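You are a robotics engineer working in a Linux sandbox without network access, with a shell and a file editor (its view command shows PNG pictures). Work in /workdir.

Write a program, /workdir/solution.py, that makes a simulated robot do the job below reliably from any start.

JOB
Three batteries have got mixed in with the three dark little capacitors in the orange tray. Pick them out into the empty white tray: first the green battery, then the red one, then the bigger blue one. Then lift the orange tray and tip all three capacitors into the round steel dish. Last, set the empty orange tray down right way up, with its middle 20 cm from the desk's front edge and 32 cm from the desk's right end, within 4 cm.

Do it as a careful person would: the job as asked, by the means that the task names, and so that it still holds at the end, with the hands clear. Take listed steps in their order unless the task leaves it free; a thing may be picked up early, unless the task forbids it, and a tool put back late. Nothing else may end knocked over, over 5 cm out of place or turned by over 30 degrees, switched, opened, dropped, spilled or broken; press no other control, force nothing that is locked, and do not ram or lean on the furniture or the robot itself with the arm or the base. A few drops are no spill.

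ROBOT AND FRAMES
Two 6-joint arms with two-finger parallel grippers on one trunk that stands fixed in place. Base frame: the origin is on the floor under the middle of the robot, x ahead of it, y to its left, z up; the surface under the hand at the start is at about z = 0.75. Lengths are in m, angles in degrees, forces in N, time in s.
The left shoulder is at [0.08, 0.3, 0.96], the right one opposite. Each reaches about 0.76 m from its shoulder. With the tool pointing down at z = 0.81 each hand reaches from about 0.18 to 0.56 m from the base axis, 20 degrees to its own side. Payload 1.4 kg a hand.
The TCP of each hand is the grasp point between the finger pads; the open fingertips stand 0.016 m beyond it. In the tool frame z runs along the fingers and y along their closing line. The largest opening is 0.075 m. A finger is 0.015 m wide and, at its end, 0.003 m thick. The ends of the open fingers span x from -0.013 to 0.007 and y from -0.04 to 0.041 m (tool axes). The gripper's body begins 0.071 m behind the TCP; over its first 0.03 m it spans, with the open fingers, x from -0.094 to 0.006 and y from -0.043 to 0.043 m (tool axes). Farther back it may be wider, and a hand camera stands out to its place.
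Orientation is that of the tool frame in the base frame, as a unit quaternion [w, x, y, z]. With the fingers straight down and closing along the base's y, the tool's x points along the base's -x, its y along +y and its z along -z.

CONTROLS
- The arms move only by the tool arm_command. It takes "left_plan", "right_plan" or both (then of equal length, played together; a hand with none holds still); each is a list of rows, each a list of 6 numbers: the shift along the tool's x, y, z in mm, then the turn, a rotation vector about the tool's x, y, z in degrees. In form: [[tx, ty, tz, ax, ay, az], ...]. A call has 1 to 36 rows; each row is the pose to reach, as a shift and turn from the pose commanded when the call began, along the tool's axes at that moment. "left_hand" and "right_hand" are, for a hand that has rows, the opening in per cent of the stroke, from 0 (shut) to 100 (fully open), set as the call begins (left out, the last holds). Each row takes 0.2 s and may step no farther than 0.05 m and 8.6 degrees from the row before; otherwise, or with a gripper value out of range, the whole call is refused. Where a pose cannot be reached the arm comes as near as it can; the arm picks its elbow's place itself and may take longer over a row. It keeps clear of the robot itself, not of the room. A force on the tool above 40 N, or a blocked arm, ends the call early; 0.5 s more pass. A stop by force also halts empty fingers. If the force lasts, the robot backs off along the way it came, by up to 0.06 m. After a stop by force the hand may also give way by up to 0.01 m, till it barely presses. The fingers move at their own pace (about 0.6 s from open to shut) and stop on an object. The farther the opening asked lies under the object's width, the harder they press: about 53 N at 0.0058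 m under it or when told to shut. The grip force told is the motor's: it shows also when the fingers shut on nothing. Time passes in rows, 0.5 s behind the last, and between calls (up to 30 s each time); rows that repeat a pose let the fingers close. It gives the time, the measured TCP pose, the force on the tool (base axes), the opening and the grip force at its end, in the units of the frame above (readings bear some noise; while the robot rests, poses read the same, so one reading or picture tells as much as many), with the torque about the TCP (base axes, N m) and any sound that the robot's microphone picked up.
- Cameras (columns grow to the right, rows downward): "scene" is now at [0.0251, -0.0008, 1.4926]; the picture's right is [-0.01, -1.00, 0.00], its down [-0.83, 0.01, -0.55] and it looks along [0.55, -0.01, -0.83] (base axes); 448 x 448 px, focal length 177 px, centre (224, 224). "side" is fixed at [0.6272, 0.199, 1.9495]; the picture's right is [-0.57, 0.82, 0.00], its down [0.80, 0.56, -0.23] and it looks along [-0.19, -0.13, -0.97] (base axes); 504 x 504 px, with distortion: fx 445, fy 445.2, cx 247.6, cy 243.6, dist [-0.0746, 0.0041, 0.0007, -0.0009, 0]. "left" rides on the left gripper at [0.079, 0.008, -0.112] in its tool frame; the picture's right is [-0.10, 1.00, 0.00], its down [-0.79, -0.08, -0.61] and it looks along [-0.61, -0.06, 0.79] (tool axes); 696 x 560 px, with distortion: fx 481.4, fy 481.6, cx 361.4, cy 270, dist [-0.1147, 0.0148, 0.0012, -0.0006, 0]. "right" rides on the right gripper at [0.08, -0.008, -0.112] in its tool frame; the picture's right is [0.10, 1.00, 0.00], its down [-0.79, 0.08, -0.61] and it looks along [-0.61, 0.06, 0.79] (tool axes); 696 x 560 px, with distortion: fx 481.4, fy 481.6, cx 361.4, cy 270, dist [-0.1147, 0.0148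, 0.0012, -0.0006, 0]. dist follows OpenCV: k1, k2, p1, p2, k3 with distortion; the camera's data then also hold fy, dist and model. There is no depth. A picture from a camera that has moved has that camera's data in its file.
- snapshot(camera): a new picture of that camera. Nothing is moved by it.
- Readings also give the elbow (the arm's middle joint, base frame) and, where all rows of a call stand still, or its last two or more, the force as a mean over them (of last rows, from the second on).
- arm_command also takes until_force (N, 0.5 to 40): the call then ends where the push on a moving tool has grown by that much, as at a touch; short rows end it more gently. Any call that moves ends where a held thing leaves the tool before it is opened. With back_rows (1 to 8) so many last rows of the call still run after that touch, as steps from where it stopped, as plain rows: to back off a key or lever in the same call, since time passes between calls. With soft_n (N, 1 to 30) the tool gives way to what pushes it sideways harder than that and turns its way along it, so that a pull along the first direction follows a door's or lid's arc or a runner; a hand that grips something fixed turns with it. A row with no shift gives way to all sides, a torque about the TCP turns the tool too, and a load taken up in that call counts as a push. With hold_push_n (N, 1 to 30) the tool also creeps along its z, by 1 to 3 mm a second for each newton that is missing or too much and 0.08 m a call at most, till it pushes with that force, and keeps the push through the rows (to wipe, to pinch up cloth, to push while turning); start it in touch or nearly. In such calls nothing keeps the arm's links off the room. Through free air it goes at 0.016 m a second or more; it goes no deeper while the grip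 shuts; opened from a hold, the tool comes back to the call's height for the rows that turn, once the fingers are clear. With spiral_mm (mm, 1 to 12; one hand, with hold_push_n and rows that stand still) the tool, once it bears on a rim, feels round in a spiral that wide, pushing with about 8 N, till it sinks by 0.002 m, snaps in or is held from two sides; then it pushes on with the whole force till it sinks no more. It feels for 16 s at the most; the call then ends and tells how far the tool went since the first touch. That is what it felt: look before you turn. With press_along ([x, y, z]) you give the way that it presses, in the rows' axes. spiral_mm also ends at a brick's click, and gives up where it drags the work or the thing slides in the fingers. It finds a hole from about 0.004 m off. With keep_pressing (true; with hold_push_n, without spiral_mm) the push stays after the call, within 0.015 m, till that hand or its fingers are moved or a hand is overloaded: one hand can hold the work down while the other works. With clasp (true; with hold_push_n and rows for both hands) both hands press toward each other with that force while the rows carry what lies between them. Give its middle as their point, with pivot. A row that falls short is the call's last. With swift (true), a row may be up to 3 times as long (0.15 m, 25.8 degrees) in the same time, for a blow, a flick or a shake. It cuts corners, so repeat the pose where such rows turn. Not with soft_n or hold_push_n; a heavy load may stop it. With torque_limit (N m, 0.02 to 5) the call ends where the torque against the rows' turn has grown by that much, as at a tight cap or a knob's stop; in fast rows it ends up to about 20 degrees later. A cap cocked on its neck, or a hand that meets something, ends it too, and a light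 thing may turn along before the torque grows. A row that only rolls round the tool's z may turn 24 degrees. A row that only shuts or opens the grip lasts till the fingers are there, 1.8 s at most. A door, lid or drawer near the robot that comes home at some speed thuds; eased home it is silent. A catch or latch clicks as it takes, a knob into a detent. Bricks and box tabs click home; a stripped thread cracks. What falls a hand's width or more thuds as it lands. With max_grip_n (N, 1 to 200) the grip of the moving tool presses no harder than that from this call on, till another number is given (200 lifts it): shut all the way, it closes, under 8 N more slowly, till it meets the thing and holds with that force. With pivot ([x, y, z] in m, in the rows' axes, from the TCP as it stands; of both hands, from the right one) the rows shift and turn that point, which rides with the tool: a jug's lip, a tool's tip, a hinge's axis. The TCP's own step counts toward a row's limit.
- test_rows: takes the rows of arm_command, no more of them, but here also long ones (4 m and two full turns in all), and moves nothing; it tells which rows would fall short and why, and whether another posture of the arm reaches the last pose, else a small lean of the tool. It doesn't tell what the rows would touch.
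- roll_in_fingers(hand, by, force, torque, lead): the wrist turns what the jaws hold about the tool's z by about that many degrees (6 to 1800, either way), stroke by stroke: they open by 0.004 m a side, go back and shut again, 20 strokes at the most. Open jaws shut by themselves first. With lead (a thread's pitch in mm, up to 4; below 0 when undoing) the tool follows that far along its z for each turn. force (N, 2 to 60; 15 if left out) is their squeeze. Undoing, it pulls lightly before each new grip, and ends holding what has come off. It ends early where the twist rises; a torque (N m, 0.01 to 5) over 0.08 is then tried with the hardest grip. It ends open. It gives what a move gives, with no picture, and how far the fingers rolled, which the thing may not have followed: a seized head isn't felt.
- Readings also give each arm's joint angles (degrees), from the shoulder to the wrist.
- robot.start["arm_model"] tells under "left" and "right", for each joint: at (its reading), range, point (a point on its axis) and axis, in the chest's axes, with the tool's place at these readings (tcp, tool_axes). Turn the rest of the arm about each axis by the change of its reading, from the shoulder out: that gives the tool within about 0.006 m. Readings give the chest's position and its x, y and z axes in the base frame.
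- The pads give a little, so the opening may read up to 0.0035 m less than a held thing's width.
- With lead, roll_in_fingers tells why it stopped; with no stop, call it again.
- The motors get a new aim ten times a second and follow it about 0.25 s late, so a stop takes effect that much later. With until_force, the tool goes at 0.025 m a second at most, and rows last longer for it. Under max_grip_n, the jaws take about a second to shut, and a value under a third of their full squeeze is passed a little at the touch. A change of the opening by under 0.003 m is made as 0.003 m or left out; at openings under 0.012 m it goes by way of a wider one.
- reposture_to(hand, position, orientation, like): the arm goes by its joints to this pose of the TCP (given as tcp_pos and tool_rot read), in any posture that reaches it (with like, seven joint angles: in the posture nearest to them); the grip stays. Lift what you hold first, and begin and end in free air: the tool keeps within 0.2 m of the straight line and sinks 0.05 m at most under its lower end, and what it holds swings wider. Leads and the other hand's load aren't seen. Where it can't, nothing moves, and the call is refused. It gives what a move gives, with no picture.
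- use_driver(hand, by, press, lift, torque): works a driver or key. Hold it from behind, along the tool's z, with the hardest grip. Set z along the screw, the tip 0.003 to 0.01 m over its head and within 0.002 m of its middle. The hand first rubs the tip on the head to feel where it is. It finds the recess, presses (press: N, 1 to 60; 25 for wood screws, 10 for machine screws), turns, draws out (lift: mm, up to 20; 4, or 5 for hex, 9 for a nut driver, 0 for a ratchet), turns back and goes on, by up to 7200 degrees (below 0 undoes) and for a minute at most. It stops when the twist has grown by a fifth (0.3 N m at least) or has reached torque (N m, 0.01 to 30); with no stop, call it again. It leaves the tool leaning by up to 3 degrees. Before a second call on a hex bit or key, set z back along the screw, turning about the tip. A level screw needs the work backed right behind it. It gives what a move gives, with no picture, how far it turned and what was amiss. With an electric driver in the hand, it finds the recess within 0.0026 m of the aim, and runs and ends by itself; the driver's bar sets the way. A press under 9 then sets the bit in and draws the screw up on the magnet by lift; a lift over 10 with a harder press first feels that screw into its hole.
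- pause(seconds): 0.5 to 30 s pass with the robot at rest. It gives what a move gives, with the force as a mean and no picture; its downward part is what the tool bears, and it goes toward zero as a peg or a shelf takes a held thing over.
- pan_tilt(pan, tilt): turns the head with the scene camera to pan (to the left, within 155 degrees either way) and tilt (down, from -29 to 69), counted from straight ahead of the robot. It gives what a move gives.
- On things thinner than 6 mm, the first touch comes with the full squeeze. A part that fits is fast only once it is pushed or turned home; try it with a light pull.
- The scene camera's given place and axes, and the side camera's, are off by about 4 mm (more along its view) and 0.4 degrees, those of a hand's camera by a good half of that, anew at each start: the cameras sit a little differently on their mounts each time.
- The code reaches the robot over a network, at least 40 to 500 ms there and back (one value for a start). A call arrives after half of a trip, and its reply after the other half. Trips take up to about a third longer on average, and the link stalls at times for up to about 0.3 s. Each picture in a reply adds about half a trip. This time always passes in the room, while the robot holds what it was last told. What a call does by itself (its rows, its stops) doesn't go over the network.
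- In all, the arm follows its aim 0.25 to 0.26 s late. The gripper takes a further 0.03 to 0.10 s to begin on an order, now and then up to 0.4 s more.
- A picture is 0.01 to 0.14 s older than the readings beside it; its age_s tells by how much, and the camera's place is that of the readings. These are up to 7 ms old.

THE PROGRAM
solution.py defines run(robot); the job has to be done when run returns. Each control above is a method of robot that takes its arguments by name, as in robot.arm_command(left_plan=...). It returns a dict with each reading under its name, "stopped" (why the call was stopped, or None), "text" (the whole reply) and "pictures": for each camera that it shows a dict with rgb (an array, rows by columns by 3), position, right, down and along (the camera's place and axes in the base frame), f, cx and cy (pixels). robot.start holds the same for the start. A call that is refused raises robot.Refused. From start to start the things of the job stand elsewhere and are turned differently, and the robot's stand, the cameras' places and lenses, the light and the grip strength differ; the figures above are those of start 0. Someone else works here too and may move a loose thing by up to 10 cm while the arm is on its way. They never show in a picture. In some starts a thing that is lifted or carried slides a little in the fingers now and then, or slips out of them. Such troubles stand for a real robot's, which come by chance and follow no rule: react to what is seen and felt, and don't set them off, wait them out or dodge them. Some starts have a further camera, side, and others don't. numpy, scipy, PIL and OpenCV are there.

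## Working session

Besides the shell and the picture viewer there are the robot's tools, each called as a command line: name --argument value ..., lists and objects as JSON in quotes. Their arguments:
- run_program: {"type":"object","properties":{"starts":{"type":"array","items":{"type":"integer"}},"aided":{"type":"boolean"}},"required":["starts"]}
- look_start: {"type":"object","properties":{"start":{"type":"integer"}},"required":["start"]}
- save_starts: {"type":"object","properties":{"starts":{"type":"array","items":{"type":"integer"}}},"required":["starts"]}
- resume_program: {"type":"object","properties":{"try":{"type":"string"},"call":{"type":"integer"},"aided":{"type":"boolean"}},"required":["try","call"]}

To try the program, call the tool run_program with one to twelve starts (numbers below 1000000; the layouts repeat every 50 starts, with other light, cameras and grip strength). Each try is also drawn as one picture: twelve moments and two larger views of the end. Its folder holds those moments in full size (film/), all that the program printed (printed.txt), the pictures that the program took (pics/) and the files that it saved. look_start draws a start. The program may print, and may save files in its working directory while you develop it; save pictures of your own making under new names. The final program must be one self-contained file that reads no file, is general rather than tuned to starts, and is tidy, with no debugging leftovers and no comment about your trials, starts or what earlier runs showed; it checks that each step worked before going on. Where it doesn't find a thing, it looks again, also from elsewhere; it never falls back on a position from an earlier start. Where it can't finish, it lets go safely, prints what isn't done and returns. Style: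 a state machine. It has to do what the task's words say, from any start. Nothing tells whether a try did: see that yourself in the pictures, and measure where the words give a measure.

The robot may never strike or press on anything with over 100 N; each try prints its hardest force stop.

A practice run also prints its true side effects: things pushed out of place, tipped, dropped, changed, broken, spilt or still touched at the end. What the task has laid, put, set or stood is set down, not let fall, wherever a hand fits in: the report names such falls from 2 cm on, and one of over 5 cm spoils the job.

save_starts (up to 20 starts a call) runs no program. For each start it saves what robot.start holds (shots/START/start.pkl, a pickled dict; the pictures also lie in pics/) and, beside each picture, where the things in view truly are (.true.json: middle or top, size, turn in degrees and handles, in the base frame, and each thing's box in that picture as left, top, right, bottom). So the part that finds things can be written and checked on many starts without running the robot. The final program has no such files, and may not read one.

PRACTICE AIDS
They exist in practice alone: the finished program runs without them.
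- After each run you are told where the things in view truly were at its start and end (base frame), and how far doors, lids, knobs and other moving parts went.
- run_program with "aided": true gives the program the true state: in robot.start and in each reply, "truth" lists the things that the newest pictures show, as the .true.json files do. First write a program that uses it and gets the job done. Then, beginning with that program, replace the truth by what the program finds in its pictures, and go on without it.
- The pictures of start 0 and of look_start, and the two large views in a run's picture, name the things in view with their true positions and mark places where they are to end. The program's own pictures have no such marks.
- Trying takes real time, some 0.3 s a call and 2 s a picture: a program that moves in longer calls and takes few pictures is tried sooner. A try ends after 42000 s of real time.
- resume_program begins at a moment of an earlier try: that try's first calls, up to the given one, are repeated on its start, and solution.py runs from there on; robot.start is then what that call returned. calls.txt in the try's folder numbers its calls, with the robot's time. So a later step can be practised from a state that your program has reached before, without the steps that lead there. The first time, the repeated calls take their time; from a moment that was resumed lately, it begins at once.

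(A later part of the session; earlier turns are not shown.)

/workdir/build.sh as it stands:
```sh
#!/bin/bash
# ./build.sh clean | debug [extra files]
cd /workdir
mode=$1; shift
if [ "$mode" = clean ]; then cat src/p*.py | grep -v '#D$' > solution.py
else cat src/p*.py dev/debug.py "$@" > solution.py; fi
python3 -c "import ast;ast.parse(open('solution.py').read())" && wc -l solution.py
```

run_program --starts '[402,152,180,30]' --aided true

```text
start 402: the program ran to its end; ended at 220 s after 146 calls; force stops 0; side effects: none; picture: runs/051_start402/film.png
truly, at the start (base frame, m): small battery middle [0.555, 0.19, 0.759], turned 0.0 degrees; battery tray middle [0.57, 0.383, 0.758], turned 28.0 degrees; small battery middle [0.555, 0.15, 0.759], turned 0.0 degrees; aa battery middle [0.555, 0.11, 0.761], turned 0.0 degrees; capacitor tray middle [0.57, 0.15, 0.76], turned -90.0 degrees; steel parts dish middle [0.563, -0.029, 0.771], turned 99.0 degrees; capacitor middle [0.605, 0.199, 0.759], turned -90.0 degrees; capacitor middle [0.605, 0.114, 0.76], turned -90.0 degrees; bare desk strip top [0.53, 0.02, 0.75], turned -90.0 degrees; power resistor middle [0.736, -0.358, 0.758], turned -84.0 degrees; glass fuse middle [0.742, -0.252, 0.757], turned -98.0 degrees; power resistor middle [0.78, -0.36, 0.758], turned -89.0 degrees; parts tray middle [0.785, -0.32, 0.758], turned -92.0 degrees; precision screwdriver middle [0.773, -0.471, 0.756], turned -6.0 degrees; case screw middle [0.752, 0.108, 0.756], turned 50.0 degrees; precision screwdriver middle [0.783, -0.504, 0.756], turned 3.0 degrees
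truly, at the end (base frame, m): small battery middle [0.563, 0.417, 0.759], turned -4.0 degrees; battery tray middle [0.57, 0.383, 0.758], turned 28.0 degrees; small battery middle [0.563, 0.383, 0.759], turned -4.0 degrees; aa battery middle [0.553, 0.353, 0.761], turned -4.0 degrees; capacitor tray middle [0.607, -0.234, 0.76], turned -88.0 degrees; steel parts dish middle [0.564, -0.029, 0.771], turned 98.0 degrees; capacitor middle [0.545, -0.014, 0.769], turned 2.0 degrees; capacitor middle [0.519, -0.066, 0.768], turned -43.0 degrees; capacitor middle [0.534, -0.057, 0.77], turned -25.0 degrees; bare desk strip top [0.53, 0.02, 0.75], turned -90.0 degrees
truly, parts that move: computer power button slides from 0 (shut) to 2 (open) mm: -0 at the start, -0 to -0 on the way, -0 at the end
off goal [5.  0.4]
The job is done.

start 152: the program ran to its end; ended at 241 s after 155 calls; force stops 0; side effects: none; picture: runs/051_start152/film.png
truly, at the start (base frame, m): small battery middle [0.555, 0.19, 0.759], turned 0.0 degrees; battery tray middle [0.57, 0.383, 0.758], turned 28.0 degrees; small battery middle [0.555, 0.15, 0.759], turned 0.0 degrees; aa battery middle [0.555, 0.11, 0.761], turned 0.0 degrees; capacitor tray middle [0.57, 0.15, 0.76], turned -90.0 degrees; steel parts dish middle [0.563, -0.029, 0.771], turned 99.0 degrees; capacitor middle [0.605, 0.199, 0.759], turned -90.0 degrees; capacitor middle [0.605, 0.114, 0.76], turned -90.0 degrees; bare desk strip top [0.53, 0.02, 0.75], turned -90.0 degrees; power resistor middle [0.736, -0.358, 0.758], turned -84.0 degrees; glass fuse middle [0.742, -0.252, 0.757], turned -98.0 degrees; power resistor middle [0.78, -0.36, 0.758], turned -89.0 degrees; blown fuse middle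 [0.782, -0.254, 0.757], turned -88.0 degrees; parts tray middle [0.785, -0.32, 0.758], turned -92.0 degrees; precision screwdriver middle [0.773, -0.471, 0.756], turned -6.0 degrees; case screw middle [0.752, 0.108, 0.756], turned 50.0 degrees
truly, at the end (base frame, m): small battery middle [0.565, 0.417, 0.759], turned -4.0 degrees; battery tray middle [0.57, 0.383, 0.758], turned 28.0 degrees; small battery middle [0.561, 0.384, 0.759], turned -4.0 degrees; aa battery middle [0.552, 0.354, 0.761], turned -4.0 degrees; capacitor tray middle [0.616, -0.243, 0.76], turned -89.0 degrees; steel parts dish middle [0.567, -0.033, 0.771], turned 103.0 degrees; capacitor middle [0.569, -0.058, 0.774], turned 72.0 degrees; capacitor middle [0.564, -0.084, 0.768], turned -9.0 degrees; capacitor middle [0.555, -0.074, 0.77], turned 9.0 degrees; bare desk strip top [0.53, 0.02, 0.75], turned -90.0 degrees
off goal [12.9 -6.2]
The job is done.

start 180: the program ran to its end; ended at 230 s after 140 calls; force stops 0; side effects: none; picture: runs/051_start180/film.png
truly, at the start (base frame, m): small battery middle [0.505, 0.19, 0.759], turned 0.0 degrees; battery tray middle [0.514, 0.38, 0.758], turned -170.0 degrees; small battery middle [0.505, 0.15, 0.759], turned 0.0 degrees; aa battery middle [0.505, 0.11, 0.761], turned 0.0 degrees; capacitor tray middle [0.52, 0.15, 0.76], turned -90.0 degrees; steel parts dish middle [0.499, -0.035, 0.771], turned 174.0 degrees; capacitor middle [0.555, 0.199, 0.759], turned -90.0 degrees; capacitor middle [0.555, 0.114, 0.76], turned -90.0 degrees; bare desk strip top [0.48, 0.02, 0.75], turned -90.0 degrees; power resistor middle [0.686, -0.358, 0.758], turned -84.0 degrees; glass fuse middle [0.692, -0.252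, 0.757], turned -98.0 degrees; power resistor middle [0.73, -0.36, 0.758], turned -89.0 degrees; blown fuse middle [0.732, -0.254, 0.757], turned -88.0 degrees; parts tray middle [0.735, -0.32, 0.758], turned -92.0 degrees; precision screwdriver middle [0.723, -0.471, 0.756], turned -6.0 degrees; case screw middle [0.702, 0.108, 0.756], turned 50.0 degrees
truly, at the end (base frame, m): small battery middle [0.508, 0.412, 0.759], turned -1.0 degrees; battery tray middle [0.514, 0.38, 0.758], turned -170.0 degrees; small battery middle [0.509, 0.382, 0.759], turned -1.0 degrees; aa battery middle [0.506, 0.346, 0.761], turned -1.0 degrees; capacitor tray middle [0.558, -0.228, 0.76], turned -91.0 degrees; steel parts dish middle [0.504, -0.04, 0.771], turned 174.0 degrees; capacitor middle [0.496, 0.003, 0.769], turned -120.0 degrees; capacitor middle [0.524, -0.039, 0.768], turned 107.0 degrees; capacitor middle [0.533, -0.028, 0.77], turned -38.0 degrees; bare desk strip top [0.48, 0.02, 0.75], turned -90.0 degrees
off goal [7.3 2.2]
The job is done.

start 30: the program ran to its end; ended at 272 s after 139 calls; force stops 0; side effects: none; picture: runs/051_start30/film.png
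truly, at the start (base frame, m): small battery middle [0.505, 0.19, 0.759], turned 0.0 degrees; battery tray middle [0.514, 0.38, 0.758], turned -170.0 degrees; small battery middle [0.505, 0.15, 0.759], turned 0.0 degrees; aa battery middle [0.505, 0.11, 0.761], turned 0.0 degrees; capacitor tray middle [0.52, 0.15, 0.76], turned -90.0 degrees; steel parts dish middle [0.499, -0.035, 0.771], turned 174.0 degrees; capacitor middle [0.555, 0.199, 0.759], turned -90.0 degrees; capacitor middle [0.555, 0.114, 0.76], turned -90.0 degrees; bare desk strip top [0.48, 0.02, 0.75], turned -90.0 degrees; power resistor middle [0.686, -0.358, 0.758], turned -84.0 degrees; glass fuse middle [0.692, -0.252, 0.757], turned -98.0 degrees; power resistor middle [0.73, -0.36, 0.758], turned -89.0 degrees; blown fuse middle [0.732, -0.254, 0.757], turned -88.0 degrees; parts tray middle [0.735, -0.32, 0.758], turned -92.0 degrees; precision screwdriver middle [0.723, -0.471, 0.756], turned -6.0 degrees; precision screwdriver middle [0.733, -0.504, 0.756], turned 3.0 degrees
truly, at the end (base frame, m): small battery middle [0.51, 0.414, 0.759], turned -1.0 degrees; battery tray middle [0.514, 0.38, 0.758], turned -170.0 degrees; small battery middle [0.513, 0.382, 0.759], turned -1.0 degrees; aa battery middle [0.504, 0.349, 0.761], turned -1.0 degrees; capacitor tray middle [0.55, -0.231, 0.76], turned -89.0 degrees; steel parts dish middle [0.501, -0.038, 0.771], turned 174.0 degrees; capacitor middle [0.517, -0.045, 0.769], turned -166.0 degrees; capacitor middle [0.48, -0.037, 0.779], turned -172.0 degrees; capacitor middle [0.521, -0.006, 0.77], turned -37.0 degrees; bare desk strip top [0.48, 0.02, 0.75], turned -90.0 degrees
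truly, parts that move: computer power button slides from 0 (shut) to 2 (open) mm: -0 at the start, -0 to -0 on the way, -0 at the end
off goal [1.  0.3]
The job is done.
```

```bash
cd /workdir && for r in runs/051*; do echo $r; grep -E 'sight steel|POURERR|   pour ' $r/dbg.txt | sed 's/dish \[[^]]*\] lag/lag/; s/ err.*//; s/yaw.*e\[/e[/; s/TRUE.*//' | tr -s ' ' | cut -c1-120; done
```

```text
runs/051_start152
 sight steel dish [567.1 -46.8] e[-4.7 -6.6 17. ] 
 pour 0.28 8
 POURERR l [ 3.8 -4. -27.4] tilt 63 70 gap 3 lag [ 4.8 -3.9 -3.1]
 POURERR l [ -3.1 5.2 -45. ] tilt 73 80 gap -25 lag [ 2.2 -0.7 -15. ]
 POURERR l [-26.3 12.6 -32.3] tilt 121 125 gap -11 lag [-0.8 -4.1 1.3]
 sight steel dish [566.8 -48.4] e[-4.4 -5.8 10.9] 
runs/051_start180
 sight steel dish [497.4 -50.6] e[-3.2 -3.5 8.1] 
 pour 0.8 9
 POURERR l [ 2.8 1.6 -13.9] tilt 43 46 gap 22 lag [2.5 0.3 1.1]
 POURERR l [ -3.2 5.1 -20. ] tilt 76 80 gap -8 lag [ 1.4 5.9 -3.9]
 POURERR l [-8.5 -4. -8.2] tilt 117 120 gap 12 lag [-2.7 1.5 -2.6]
 sight steel dish [502.1 -54.2] e[-4. -3.7 7.4] 
runs/051_start30
 sight steel dish [496.6 -50.8] e[-3.2 -3.5 8.8] 
 pour 0.8 9
 POURERR l [ 0.9 2.8 -16.9] tilt 43 46 gap 22 lag [ 2.4 1.8 -0.7]
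 POURERR l [ -3.7 3.7 -17.9] tilt 76 80 gap -4 lag [ 1.3 5.5 -1.7]
 POURERR l [-9.2 -7.6 -7.1] tilt 118 120 gap 14 lag [-2.2 2.2 -1. ]
 sight steel dish [498.3 -52. ] e[-3.8 -4. 7.2] 
runs/051_start402
 sight steel dish [564.6 -43.5] e[-4.1 -5.5 9.4] 
 pour 0.4 8
 POURERR l [ 3.8 -7. -29.3] tilt 63 70 gap -3 lag [ 4. -4.4 -5.4]
 POURERR l [ -5.4 0.6 -32.3] tilt 75 80 gap -17 lag [-0.9 -0.6 -6.4]
 POURERR l [-22.1 16.6 -24.5] tilt 122 125 gap -7 lag [-0. -1.9 5.6]
 sight steel dish [563.6 -43.6] e[-4.1 -5.3 8.8] 
```

```bash
cd /workdir && ./build.sh clean && awk 'length>120' solution.py; grep -n -E 'dbg|#D|truth|pickle|open\(|start [0-9]' solution.py; diff dev/clean_045.py solution.py; cp solution.py dev/clean_052.py; rm -rf src_v7; cp -r src src_v7
```

```text
1717 solution.py
185c185
<         self.rgb = np.asarray(picture["rgb"])
---
>         self.rgb = brightened(np.asarray(picture["rgb"]), 1.0 if tool is None else 4.0)
257a258,269
> def brightened(rgb, blur):
>     """A dim picture as if it had been exposed longer, with the grain in its shadows smoothed; any other as it is."""
>     top = max(int(np.percentile(rgb[::3, ::3].max(2), 99)), 1)
>     if top > 170:
>         return rgb
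>     blurred = cv2.GaussianBlur(rgb.astype(np.float32), (0, 0), blur)
>     smooth = blurred + np.clip((blurred.max(2, keepdims=True) - 4) / 16, 0, 1) * (rgb - blurred)
>     levels = np.arange(256)
>     light = np.where(levels > 10, ((levels + 14) / 269) ** 2.4, levels / 3295)  # the sRGB curve
>     return np.interp(np.interp(smooth, levels, light) * light[190] / light[top], light, levels).astype(np.uint8)
> 
> 
285,286c297,299
<     pixels = pixels_of((view.rgb[..., 1] > 100) & (view.rgb.max(2) < 247), 30000)
<     pixels = pixels[(abs(view.on_plane(pixels, np.eye(4), DESK_Z)[:, :2] - (0.65, 0)) < (0.22, 0.42)).all(1)]
---
>     pixels = pixels_of(view.free, 80000)
>     ahead = (abs(view.on_plane(pixels, np.eye(4), DESK_Z)[:, :2] - (0.65, 0)) < (0.22, 0.42)).all(1)
>     pixels = pixels[ahead & view.sample((view.rgb[..., 1] > 100) & (view.rgb.max(2) < 247), pixels)]
985a999
>     sag: float  # how much lower than its readings the hand truly is over the dish
990c1004
<                           for angle, height in zip(POUR_ANGLES, LIP_HEIGHTS)])
---
>                           for angle, height in zip(POUR_ANGLES, LIP_HEIGHTS + self.sag)])
994c1008
< def pouring_lips(contents):
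---
> def pouring_lips(contents, sag):
998c1012
<     long_walls = [Lip(pose((side * ORANGE.half_x, (low + high) / 2, ORANGE.height), turn((0, 0, yaw))), 1.0, 0)
---
>     long_walls = [Lip(pose((side * ORANGE.half_x, (low + high) / 2, ORANGE.height), turn((0, 0, yaw))), 1.0, 0, sag)
1000c1014
<     short_walls = [Lip(pose((0, side * ORANGE.half_y, ORANGE.height), turn((0, 0, 90 * side))), 0.5, 2)
---
>     short_walls = [Lip(pose((0, side * ORANGE.half_y, ORANGE.height), turn((0, 0, 90 * side))), 0.5, 2, sag)
1279c1293
<         self.lips = pouring_lips([])       # where that can be tipped out
---
>         self.lips = pouring_lips([], 0.0)  # where that can be tipped out
1545a1560
>         sag = np.clip(1.3 * arm.errors[2], 0, 0.016)  # a little more with the hand level than with it pointing down
1547c1562
<         self.lips = pouring_lips(apply(inv(room.places[ORANGE]), self.contents))
---
>         self.lips = pouring_lips(apply(inv(room.places[ORANGE]), self.contents), sag)
1675,1676c1690,1693
<         all_tipped = self.emptied and not self.leftovers and self.tipped >= 0.7 * self.dropped
<         steps += ["tipping all the capacitors into the dish"] * (not all_tipped)
---
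>         if self.leftovers or not self.emptied:
>             steps.append("tipping all the capacitors into the dish")
>         elif self.tipped < 0.7 * self.dropped:
>             steps.append("making sure that no capacitor was lost when the orange tray fell")
```

run_program --starts '[196,197,198,199,300,301,302,303,304,305,306,307]'

```text
start 196: the program ran to its end; ended at 161 s after 110 calls; force stops 0; side effects: none; picture: runs/052_start196/film.png
truly, at the start (base frame, m): small battery middle [0.455, 0.19, 0.759], turned 0.0 degrees; battery tray middle [0.474, 0.432, 0.758], turned 96.0 degrees; small battery middle [0.455, 0.15, 0.759], turned 0.0 degrees; aa battery middle [0.455, 0.11, 0.761], turned 0.0 degrees; capacitor tray middle [0.47, 0.15, 0.76], turned -90.0 degrees; steel parts dish middle [0.363, -0.04, 0.771], turned 179.0 degrees; capacitor middle [0.505, 0.199, 0.759], turned -90.0 degrees; capacitor middle [0.508, 0.159, 0.758], turned -90.0 degrees; capacitor middle [0.505, 0.114, 0.76], turned -90.0 degrees; bare desk strip top [0.43, 0.02, 0.75], turned -90.0 degrees; power resistor middle [0.636, -0.358, 0.758], turned -84.0 degrees; glass fuse middle [0.642, -0.252, 0.757], turned -98.0 degrees; power resistor middle [0.68, -0.36, 0.758], turned -89.0 degrees; blown fuse middle [0.682, -0.254, 0.757], turned -88.0 degrees; parts tray middle [0.685, -0.32, 0.758], turned -92.0 degrees; precision screwdriver middle [0.673, -0.471, 0.756], turned -6.0 degrees
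truly, at the end (base frame, m): small battery middle [0.471, 0.465, 0.759], turned -2.0 degrees; battery tray middle [0.475, 0.432, 0.758], turned 96.0 degrees; small battery middle [0.469, 0.429, 0.759], turned -2.0 degrees; aa battery middle [0.457, 0.399, 0.761], turned -2.0 degrees; capacitor tray middle [0.49, -0.218, 0.76], turned -92.0 degrees; steel parts dish middle [0.363, -0.04, 0.771], turned 179.0 degrees; capacitor middle [0.337, 0.003, 0.769], turned -159.0 degrees; capacitor middle [0.317, -0.04, 0.768], turned 10.0 degrees; capacitor middle [0.388, -0.02, 0.77], turned -61.0 degrees; bare desk strip top [0.43, 0.02, 0.75], turned -90.0 degrees; plastic jug middle [0.534, 0.687, 0.818], turned -10.0 degrees
The job is done.

start 197: the program ran to its end; ended at 164 s after 109 calls; force stops 0; side effects: none; picture: runs/052_start197/film.png
truly, at the start (base frame, m): small battery middle [0.555, 0.19, 0.759], turned 0.0 degrees; battery tray middle [0.552, 0.408, 0.758], turned 71.0 degrees; small battery middle [0.555, 0.15, 0.759], turned 0.0 degrees; aa battery middle [0.555, 0.11, 0.761], turned 0.0 degrees; capacitor tray middle [0.57, 0.15, 0.76], turned -90.0 degrees; steel parts dish middle [0.567, -0.057, 0.771], turned -4.0 degrees; capacitor middle [0.605, 0.199, 0.759], turned -90.0 degrees; capacitor middle [0.605, 0.114, 0.76], turned -90.0 degrees; bare desk strip top [0.53, 0.02, 0.75], turned -90.0 degrees; power resistor middle [0.736, -0.358, 0.758], turned -84.0 degrees; glass fuse middle [0.742, -0.252, 0.757], turned -98.0 degrees; power resistor middle [0.78, -0.36, 0.758], turned -89.0 degrees; blown fuse middle [0.782, -0.254, 0.757], turned -88.0 degrees; parts tray middle [0.785, -0.32, 0.758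], turned -92.0 degrees; precision screwdriver middle [0.773, -0.471, 0.756], turned -6.0 degrees; case screw middle [0.752, 0.108, 0.756], turned 50.0 degrees
truly, at the end (base frame, m): small battery middle [0.547, 0.44, 0.759], turned -2.0 degrees; battery tray middle [0.552, 0.408, 0.758], turned 71.0 degrees; small battery middle [0.548, 0.407, 0.759], turned -2.0 degrees; aa battery middle [0.548, 0.376, 0.761], turned -2.0 degrees; capacitor tray middle [0.601, -0.234, 0.76], turned -74.0 degrees; steel parts dish middle [0.567, -0.057, 0.771], turned -4.0 degrees; capacitor middle [0.608, -0.065, 0.769], turned -3.0 degrees; capacitor middle [0.588, -0.074, 0.779], turned 23.0 degrees; capacitor middle [0.542, -0.067, 0.77], turned -136.0 degrees; bare desk strip top [0.53, 0.02, 0.75], turned -90.0 degrees
truly, parts that move: computer power button slides from 0 (shut) to 2 (open) mm: -0 at the start, -0 to -0 on the way, -0 at the end
The job is done.

start 198: the program ran to its end; ended at 218 s after 131 calls; force stops 0; side effects: none; picture: runs/052_start198/film.png
truly, at the start (base frame, m): small battery middle [0.455, 0.14, 0.759], turned 0.0 degrees; battery tray middle [0.461, 0.313, 0.758], turned -131.0 degrees; small battery middle [0.455, 0.1, 0.759], turned 0.0 degrees; aa battery middle [0.455, 0.06, 0.761], turned 0.0 degrees; capacitor tray middle [0.47, 0.1, 0.76], turned -90.0 degrees; steel parts dish middle [0.391, -0.087, 0.771], turned -100.0 degrees; capacitor middle [0.505, 0.149, 0.759], turned -90.0 degrees; capacitor middle [0.508, 0.109, 0.758], turned -90.0 degrees; capacitor middle [0.505, 0.064, 0.76], turned -90.0 degrees; bare desk strip top [0.43, -0.03, 0.75], turned -90.0 degrees; glass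 fuse middle [0.642, -0.302, 0.757], turned -98.0 degrees; power resistor middle [0.636, -0.408, 0.758], turned -84.0 degrees; blown fuse middle [0.682, -0.304, 0.757], turned -88.0 degrees; parts tray middle [0.685, -0.37, 0.758], turned -92.0 degrees; power resistor middle [0.68, -0.41, 0.758], turned -89.0 degrees; glass fuse middle [0.722, -0.305, 0.757], turned -78.0 degrees
truly, at the end (base frame, m): small battery middle [0.459, 0.352, 0.759], turned -2.0 degrees; battery tray middle [0.461, 0.313, 0.758], turned -131.0 degrees; small battery middle [0.457, 0.313, 0.759], turned -3.0 degrees; aa battery middle [0.457, 0.28, 0.761], turned -3.0 degrees; capacitor tray middle [0.503, -0.289, 0.76], turned -97.0 degrees; steel parts dish middle [0.391, -0.087, 0.771], turned -100.0 degrees; capacitor middle [0.374, -0.04, 0.769], turned -155.0 degrees; capacitor middle [0.427, -0.096, 0.768], turned -168.0 degrees; capacitor middle [0.374, -0.072, 0.77], turned 40.0 degrees; bare desk strip top [0.43, -0.03, 0.75], turned -90.0 degrees; plastic jug middle [0.534, 0.637, 0.818], turned -10.0 degrees; computer power button middle [0.605, 0.497, 1.121], slid to -0.0 (shut 0.0, open 0.002); power resistor middle [0.636, -0.408, 0.758], turned -84.0 degrees
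truly, parts that move: computer power button slides from 0 (shut) to 2 (open) mm: -0 at the start, -0 to -0 on the way, -0 at the end
The job is done.

start 199: the program ran to its end; ended at 216 s after 135 calls; force stops 0; side effects: none; picture: runs/052_start199/film.png
truly, at the start (base frame, m): small battery middle [0.505, 0.24, 0.759], turned 0.0 degrees; battery tray middle [0.519, 0.467, 0.758], turned 164.0 degrees; small battery middle [0.505, 0.2, 0.759], turned 0.0 degrees; aa battery middle [0.505, 0.16, 0.761], turned 0.0 degrees; capacitor tray middle [0.52, 0.2, 0.76], turned -90.0 degrees; steel parts dish middle [0.418, -0.011, 0.771], turned -91.0 degrees; capacitor middle [0.555, 0.249, 0.759], turned -90.0 degrees; capacitor middle [0.558, 0.209, 0.758], turned -90.0 degrees; capacitor middle [0.555, 0.164, 0.76], turned -90.0 degrees; bare desk strip top [0.48, 0.07, 0.75], turned -90.0 degrees; power resistor middle [0.686, -0.308, 0.758], turned -84.0 degrees; glass fuse middle [0.692, -0.202, 0.757], turned -98.0 degrees; precision screwdriver middle [0.723, -0.421, 0.756], turned -6.0 degrees; power resistor middle [0.73, -0.31, 0.758], turned -89.0 degrees; case screw middle [0.702, 0.158, 0.756], turned 50.0 degrees; parts tray middle [0.735, -0.27, 0.758], turned -92.0 degrees
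truly, at the end (base frame, m): small battery middle [0.514, 0.503, 0.759], turned 2.0 degrees; battery tray middle [0.519, 0.467, 0.758], turned 164.0 degrees; small battery middle [0.516, 0.472, 0.759], turned 2.0 degrees; aa battery middle [0.509, 0.436, 0.761], turned 2.0 degrees; capacitor tray middle [0.558, -0.179, 0.76], turned -74.0 degrees; steel parts dish middle [0.418, -0.011, 0.771], turned -91.0 degrees; capacitor middle [0.415, -0.001, 0.769], turned 169.0 degrees; capacitor middle [0.396, -0.063, 0.768], turned -18.0 degrees; capacitor middle [0.445, 0.005, 0.77], turned -1.0 degrees; bare desk strip top [0.48, 0.07, 0.75], turned -90.0 degrees
truly, parts that move: computer power button slides from 0 (shut) to 2 (open) mm: -0 at the start, -0 to -0 on the way, -0 at the end
The job is done.

start 300: the program ran to its end; ended at 191 s after 133 calls; force stops 0; side effects: none; picture: runs/052_start300/film.png
truly, at the start (base frame, m): small battery middle [0.505, 0.24, 0.759], turned 0.0 degrees; battery tray middle [0.516, 0.413, 0.758], turned -27.0 degrees; small battery middle [0.505, 0.2, 0.759], turned 0.0 degrees; aa battery middle [0.505, 0.16, 0.761], turned 0.0 degrees; capacitor tray middle [0.52, 0.2, 0.76], turned -90.0 degrees; steel parts dish middle [0.468, 0.028, 0.771], turned 178.0 degrees; capacitor middle [0.555, 0.249, 0.759], turned -90.0 degrees; capacitor middle [0.555, 0.164, 0.76], turned -90.0 degrees; bare desk strip top [0.48, 0.07, 0.75], turned -90.0 degrees; power resistor middle [0.686, -0.308, 0.758], turned -84.0 degrees; glass fuse middle [0.692, -0.202, 0.757], turned -98.0 degrees; precision screwdriver middle [0.723, -0.421, 0.756], turned -6.0 degrees; power resistor middle [0.73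, -0.31, 0.758], turned -89.0 degrees; parts tray middle [0.735, -0.27, 0.758], turned -92.0 degrees; precision screwdriver middle [0.733, -0.454, 0.756], turned 3.0 degrees; blown fuse middle [0.732, -0.204, 0.757], turned -88.0 degrees
truly, at the end (base frame, m): small battery middle [0.513, 0.447, 0.759], turned 2.0 degrees; battery tray middle [0.516, 0.413, 0.758], turned -27.0 degrees; small battery middle [0.513, 0.416, 0.759], turned 2.0 degrees; aa battery middle [0.508, 0.383, 0.761], turned 2.0 degrees; capacitor tray middle [0.547, -0.163, 0.76], turned -88.0 degrees; steel parts dish middle [0.468, 0.028, 0.771], turned 178.0 degrees; capacitor middle [0.415, 0.039, 0.769], turned 79.0 degrees; capacitor middle [0.453, 0.007, 0.768], turned 106.0 degrees; capacitor middle [0.517, 0.057, 0.783], turned -129.0 degrees; bare desk strip top [0.48, 0.07, 0.75], turned -90.0 degrees
Trouble: the left arm was stopped in row 5 (left hand): the held thing left the tool; the commanded pose is now the measured one
The job is done.

start 301: the program ran to its end; ended at 216 s after 128 calls; force stops 0; side effects: none; picture: runs/052_start301/film.png
truly, at the start (base frame, m): small battery middle [0.455, 0.14, 0.759], turned 0.0 degrees; battery tray middle [0.453, 0.36, 0.758], turned 106.0 degrees; small battery middle [0.455, 0.1, 0.759], turned 0.0 degrees; aa battery middle [0.455, 0.06, 0.761], turned 0.0 degrees; capacitor tray middle [0.47, 0.1, 0.76], turned -90.0 degrees; steel parts dish middle [0.41, -0.1, 0.771], turned -90.0 degrees; capacitor middle [0.505, 0.149, 0.759], turned -90.0 degrees; capacitor middle [0.508, 0.109, 0.758], turned -90.0 degrees; capacitor middle [0.505, 0.064, 0.76], turned -90.0 degrees; bare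 desk strip top [0.43, -0.03, 0.75], turned -90.0 degrees; glass fuse middle [0.642, -0.302, 0.757], turned -98.0 degrees; power resistor middle [0.636, -0.408, 0.758], turned -84.0 degrees; blown fuse middle [0.682, -0.304, 0.757], turned -88.0 degrees; parts tray middle [0.685, -0.37, 0.758], turned -92.0 degrees; power resistor middle [0.68, -0.41, 0.758], turned -89.0 degrees; precision screwdriver middle [0.673, -0.521, 0.756], turned -6.0 degrees
truly, at the end (base frame, m): small battery middle [0.457, 0.393, 0.759], turned 0.0 degrees; battery tray middle [0.453, 0.36, 0.758], turned 106.0 degrees; small battery middle [0.455, 0.36, 0.759], turned 0.0 degrees; aa battery middle [0.443, 0.325, 0.761], turned 0.0 degrees; capacitor tray middle [0.504, -0.288, 0.76], turned -86.0 degrees; steel parts dish middle [0.41, -0.1, 0.771], turned -90.0 degrees; capacitor middle [0.39, -0.074, 0.769], turned 129.0 degrees; capacitor middle [0.39, -0.077, 0.773], turned -93.0 degrees; capacitor middle [0.429, -0.064, 0.77], turned 26.0 degrees; bare desk strip top [0.43, -0.03, 0.75], turned -90.0 degrees; plastic jug middle [0.534, 0.637, 0.818], turned -10.0 degrees; computer power button middle [0.605, 0.497, 1.121], slid to -0.0 (shut 0.0, open 0.002)
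truly, parts that move: computer power button slides from 0 (shut) to 2 (open) mm: -0 at the start, -0 to -0 on the way, -0 at the end
The job is done.

start 302: the program ran to its end; ended at 253 s after 140 calls; force stops 0; side effects: none; picture: runs/052_start302/film.png
truly, at the start (base frame, m): small battery middle [0.555, 0.19, 0.759], turned 0.0 degrees; battery tray middle [0.57, 0.383, 0.758], turned 28.0 degrees; small battery middle [0.555, 0.15, 0.759], turned 0.0 degrees; aa battery middle [0.555, 0.11, 0.761], turned 0.0 degrees; capacitor tray middle [0.57, 0.15, 0.76], turned -90.0 degrees; steel parts dish middle [0.563, -0.029, 0.771], turned 99.0 degrees; capacitor middle [0.605, 0.199, 0.759], turned -90.0 degrees; capacitor middle [0.608, 0.159, 0.758], turned -90.0 degrees; capacitor middle [0.605, 0.114, 0.76], turned -90.0 degrees; bare desk strip top [0.53, 0.02, 0.75], turned -90.0 degrees; power resistor middle [0.736, -0.358, 0.758], turned -84.0 degrees; glass fuse middle [0.742, -0.252, 0.757], turned -98.0 degrees; power resistor middle [0.78, -0.36, 0.758], turned -89.0 degrees; blown fuse middle [0.782, -0.254, 0.757], turned -88.0 degrees; parts tray middle [0.785, -0.32, 0.758], turned -92.0 degrees; precision screwdriver middle [0.773, -0.471, 0.756], turned -6.0 degrees
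truly, at the end (base frame, m): small battery middle [0.564, 0.418, 0.759], turned -4.0 degrees; battery tray middle [0.57, 0.383, 0.758], turned 28.0 degrees; small battery middle [0.56, 0.385, 0.759], turned -4.0 degrees; aa battery middle [0.554, 0.352, 0.761], turned -4.0 degrees; capacitor tray middle [0.602, -0.224, 0.76], turned -89.0 degrees; steel parts dish middle [0.563, -0.031, 0.771], turned 102.0 degrees; capacitor middle [0.551, -0.033, 0.769], turned 56.0 degrees; capacitor middle [0.52, -0.041, 0.768], turned -104.0 degrees; capacitor middle [0.543, -0.059, 0.77], turned 9.0 degrees; bare desk strip top [0.53, 0.02, 0.75], turned -90.0 degrees
The job is done.

start 303: the program ran to its end; ended at 181 s after 116 calls; force stops 0; side effects: none; picture: runs/052_start303/film.png
truly, at the start (base frame, m): small battery middle [0.555, 0.19, 0.759], turned 0.0 degrees; battery tray middle [0.575, 0.369, 0.758], turned 96.0 degrees; small battery middle [0.555, 0.15, 0.759], turned 0.0 degrees; aa battery middle [0.555, 0.11, 0.761], turned 0.0 degrees; capacitor tray middle [0.57, 0.15, 0.76], turned -90.0 degrees; steel parts dish middle [0.547, -0.06, 0.771], turned -90.0 degrees; capacitor middle [0.605, 0.199, 0.759], turned -90.0 degrees; capacitor middle [0.605, 0.114, 0.76], turned -90.0 degrees; bare desk strip top [0.53, 0.02, 0.75], turned -90.0 degrees; power resistor middle [0.736, -0.358, 0.758], turned -84.0 degrees; glass fuse middle [0.742, -0.252, 0.757], turned -98.0 degrees; power resistor middle [0.78, -0.36, 0.758], turned -89.0 degrees; blown fuse middle [0.782, -0.254, 0.757], turned -88.0 degrees; parts tray middle [0.785, -0.32, 0.758], turned -92.0 degrees; precision screwdriver middle [0.773, -0.471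, 0.756], turned -6.0 degrees; case screw middle [0.752, 0.108, 0.756], turned 50.0 degrees
truly, at the end (base frame, m): small battery middle [0.57, 0.399, 0.759], turned 1.0 degrees; battery tray middle [0.575, 0.369, 0.758], turned 96.0 degrees; small battery middle [0.574, 0.371, 0.759], turned 2.0 degrees; aa battery middle [0.57, 0.334, 0.761], turned 2.0 degrees; capacitor tray middle [0.61, -0.239, 0.76], turned -90.0 degrees; steel parts dish middle [0.547, -0.06, 0.771], turned -90.0 degrees; capacitor middle [0.568, -0.059, 0.769], turned -6.0 degrees; capacitor middle [0.542, -0.066, 0.768], turned -12.0 degrees; capacitor middle [0.567, -0.111, 0.77], turned -163.0 degrees; bare desk strip top [0.53, 0.02, 0.75], turned -90.0 degrees
The job is done.

start 304: the program ran to its end; ended at 218 s after 134 calls; force stops 0; side effects: none; picture: runs/052_start304/film.png
truly, at the start (base frame, m): small battery middle [0.505, 0.14, 0.759], turned 0.0 degrees; battery tray middle [0.521, 0.38, 0.758], turned -18.0 degrees; small battery middle [0.505, 0.1, 0.759], turned 0.0 degrees; aa battery middle [0.505, 0.06, 0.761], turned 0.0 degrees; capacitor tray middle [0.52, 0.1, 0.76], turned -90.0 degrees; steel parts dish middle [0.46, -0.1, 0.771], turned -90.0 degrees; capacitor middle [0.555, 0.149, 0.759], turned -90.0 degrees; capacitor middle [0.558, 0.109, 0.758], turned -90.0 degrees; capacitor middle [0.555, 0.064, 0.76], turned -90.0 degrees; bare desk strip top [0.48, -0.03, 0.75], turned -90.0 degrees; power resistor middle [0.686, -0.408, 0.758], turned -84.0 degrees; parts tray middle [0.735, -0.37, 0.758], turned -92.0 degrees; power resistor middle [0.73, -0.41, 0.758], turned -89.0 degrees; precision screwdriver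 middle [0.723, -0.521, 0.756], turned -6.0 degrees; plastic jug middle [0.584, 0.637, 0.818], turned -10.0 degrees; computer power button middle [0.655, 0.497, 1.121], slid to -0.0 (shut 0.0, open 0.002)
truly, at the end (base frame, m): small battery middle [0.518, 0.417, 0.759], turned 3.0 degrees; battery tray middle [0.523, 0.38, 0.758], turned -18.0 degrees; small battery middle [0.519, 0.383, 0.759], turned 3.0 degrees; aa battery middle [0.514, 0.349, 0.761], turned 3.0 degrees; capacitor tray middle [0.554, -0.279, 0.76], turned -92.0 degrees; steel parts dish middle [0.46, -0.1, 0.771], turned -90.0 degrees; capacitor middle [0.405, -0.072, 0.783], turned -5.0 degrees; capacitor middle [0.426, -0.082, 0.768], turned -4.0 degrees; capacitor middle [0.483, -0.071, 0.77], turned -62.0 degrees; bare desk strip top [0.48, -0.03, 0.75], turned -90.0 degrees; plastic jug middle [0.584, 0.637, 0.818], turned -10.0 degrees
truly, parts that move: computer power button slides from 0 (shut) to 2 (open) mm: -0 at the start, -0 to -0 on the way, -0 at the end
The job is done.

start 305: the program ran to its end; ended at 239 s after 138 calls; force stops 0; side effects: none; picture: runs/052_start305/film.png
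truly, at the start (base frame, m): small battery middle [0.505, 0.14, 0.759], turned 0.0 degrees; battery tray middle [0.525, 0.345, 0.758], turned 164.0 degrees; small battery middle [0.505, 0.1, 0.759], turned 0.0 degrees; aa battery middle [0.505, 0.06, 0.761], turned 0.0 degrees; capacitor tray middle [0.52, 0.1, 0.76], turned -90.0 degrees; steel parts dish middle [0.453, -0.087, 0.771], turned 82.0 degrees; capacitor middle [0.555, 0.149, 0.759], turned -90.0 degrees; capacitor middle [0.555, 0.064, 0.76], turned -90.0 degrees; bare desk strip top [0.48, -0.03, 0.75], turned -90.0 degrees; power resistor middle [0.686, -0.408, 0.758], turned -84.0 degrees; blown fuse middle [0.732, -0.304, 0.757], turned -88.0 degrees; parts tray middle [0.735, -0.37, 0.758], turned -92.0 degrees; power resistor middle [0.73, -0.41, 0.758], turned -89.0 degrees; precision screwdriver middle [0.723, -0.521, 0.756], turned -6.0 degrees; plastic jug middle [0.584, 0.637, 0.818], turned -10.0 degrees; computer power button middle [0.655, 0.497, 1.121], slid to -0.0 (shut 0.0, open 0.002)
truly, at the end (base frame, m): small battery middle [0.524, 0.375, 0.759], turned -1.0 degrees; battery tray middle [0.526, 0.345, 0.758], turned 164.0 degrees; small battery middle [0.518, 0.343, 0.759], turned -2.0 degrees; aa battery middle [0.508, 0.307, 0.761], turned -2.0 degrees; capacitor tray middle [0.557, -0.283, 0.76], turned -89.0 degrees; steel parts dish middle [0.453, -0.087, 0.771], turned 82.0 degrees; capacitor middle [0.45, -0.065, 0.769], turned 123.0 degrees; capacitor middle [0.468, -0.072, 0.768], turned -101.0 degrees; capacitor middle [0.481, -0.085, 0.786], turned 119.0 degrees; bare desk strip top [0.48, -0.03, 0.75], turned -90.0 degrees; plastic jug middle [0.584, 0.637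, 0.818], turned -10.0 degrees
truly, parts that move: computer power button slides from 0 (shut) to 2 (open) mm: -0 at the start, -0 to -0 on the way, -0 at the end
The job is done.

start 306: the program ran to its end; ended at 227 s after 139 calls; force stops 0; side effects: none; picture: runs/052_start306/film.png
truly, at the start (base frame, m): small battery middle [0.555, 0.14, 0.759], turned 0.0 degrees; battery tray middle [0.555, 0.314, 0.758], turned -138.0 degrees; small battery middle [0.555, 0.1, 0.759], turned 0.0 degrees; aa battery middle [0.555, 0.06, 0.761], turned 0.0 degrees; capacitor tray middle [0.57, 0.1, 0.76], turned -90.0 degrees; steel parts dish middle [0.647, -0.095, 0.771], turned -20.0 degrees; capacitor middle [0.605, 0.149, 0.759], turned -90.0 degrees; capacitor middle [0.605, 0.064, 0.76], turned -90.0 degrees; bare desk strip top [0.53, -0.03, 0.75], turned -90.0 degrees; power resistor middle [0.736, -0.408, 0.758], turned -84.0 degrees; blown fuse middle [0.782, -0.304, 0.757], turned -88.0 degrees; parts tray middle [0.785, -0.37, 0.758], turned -92.0 degrees; power resistor middle [0.78, -0.41, 0.758], turned -89.0 degrees; plastic jug middle [0.634, 0.637, 0.818], turned -10.0 degrees; precision screwdriver middle [0.773, -0.521, 0.756], turned -6.0 degrees; case screw middle [0.752, 0.058, 0.756], turned 50.0 degrees
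truly, at the end (base frame, m): small battery middle [0.551, 0.344, 0.759], turned 0.0 degrees; battery tray middle [0.555, 0.314, 0.758], turned -138.0 degrees; small battery middle [0.552, 0.315, 0.759], turned 0.0 degrees; aa battery middle [0.558, 0.285, 0.761], turned 0.0 degrees; capacitor tray middle [0.601, -0.284, 0.76], turned -91.0 degrees; steel parts dish middle [0.647, -0.095, 0.771], turned -20.0 degrees; capacitor middle [0.625, -0.06, 0.769], turned -113.0 degrees; capacitor middle [0.673, -0.116, 0.768], turned 43.0 degrees; capacitor middle [0.622, -0.126, 0.77], turned 11.0 degrees; bare desk strip top [0.53, -0.03, 0.75], turned -90.0 degrees
The job is done.

start 307: the program ran to its end; ended at 156 s after 104 calls; force stops 0; side effects: none; picture: runs/052_start307/film.png
truly, at the start (base frame, m): small battery middle [0.455, 0.24, 0.759], turned 0.0 degrees; battery tray middle [0.465, 0.476, 0.758], turned 154.0 degrees; small battery middle [0.455, 0.2, 0.759], turned 0.0 degrees; aa battery middle [0.455, 0.16, 0.761], turned 0.0 degrees; capacitor tray middle [0.47, 0.2, 0.76], turned -90.0 degrees; steel parts dish middle [0.449, 0.013, 0.771], turned 87.0 degrees; capacitor middle [0.505, 0.249, 0.759], turned -90.0 degrees; capacitor middle [0.508, 0.209, 0.758], turned -90.0 degrees; capacitor middle [0.505, 0.164, 0.76], turned -90.0 degrees; bare desk strip top [0.43, 0.07, 0.75], turned -90.0 degrees; power resistor middle [0.636, -0.308, 0.758], turned -84.0 degrees; glass fuse middle [0.642, -0.202, 0.757], turned -98.0 degrees; precision screwdriver middle [0.673, -0.421, 0.756], turned -6.0 degrees; power resistor middle [0.68, -0.31, 0.758], turned -89.0 degrees; case screw middle [0.652, 0.158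, 0.756], turned 50.0 degrees; parts tray middle [0.685, -0.27, 0.758], turned -92.0 degrees
truly, at the end (base frame, m): small battery middle [0.463, 0.508, 0.759], turned -6.0 degrees; battery tray middle [0.466, 0.476, 0.758], turned 154.0 degrees; small battery middle [0.462, 0.474, 0.759], turned -4.0 degrees; aa battery middle [0.453, 0.442, 0.761], turned -5.0 degrees; capacitor tray middle [0.491, -0.179, 0.76], turned -95.0 degrees; steel parts dish middle [0.449, 0.013, 0.771], turned 87.0 degrees; capacitor middle [0.44, 0.037, 0.769], turned -171.0 degrees; capacitor middle [0.412, -0.019, 0.768], turned -45.0 degrees; capacitor middle [0.463, -0.001, 0.77], turned 69.0 degrees; bare desk strip top [0.43, 0.07, 0.75], turned -90.0 degrees; plastic jug middle [0.534, 0.737, 0.818], turned -10.0 degrees
truly, parts that move: computer power button slides from 0 (shut) to 2 (open) mm: -0 at the start, -0 to -0 on the way, -0 at the end
The job is done.
```

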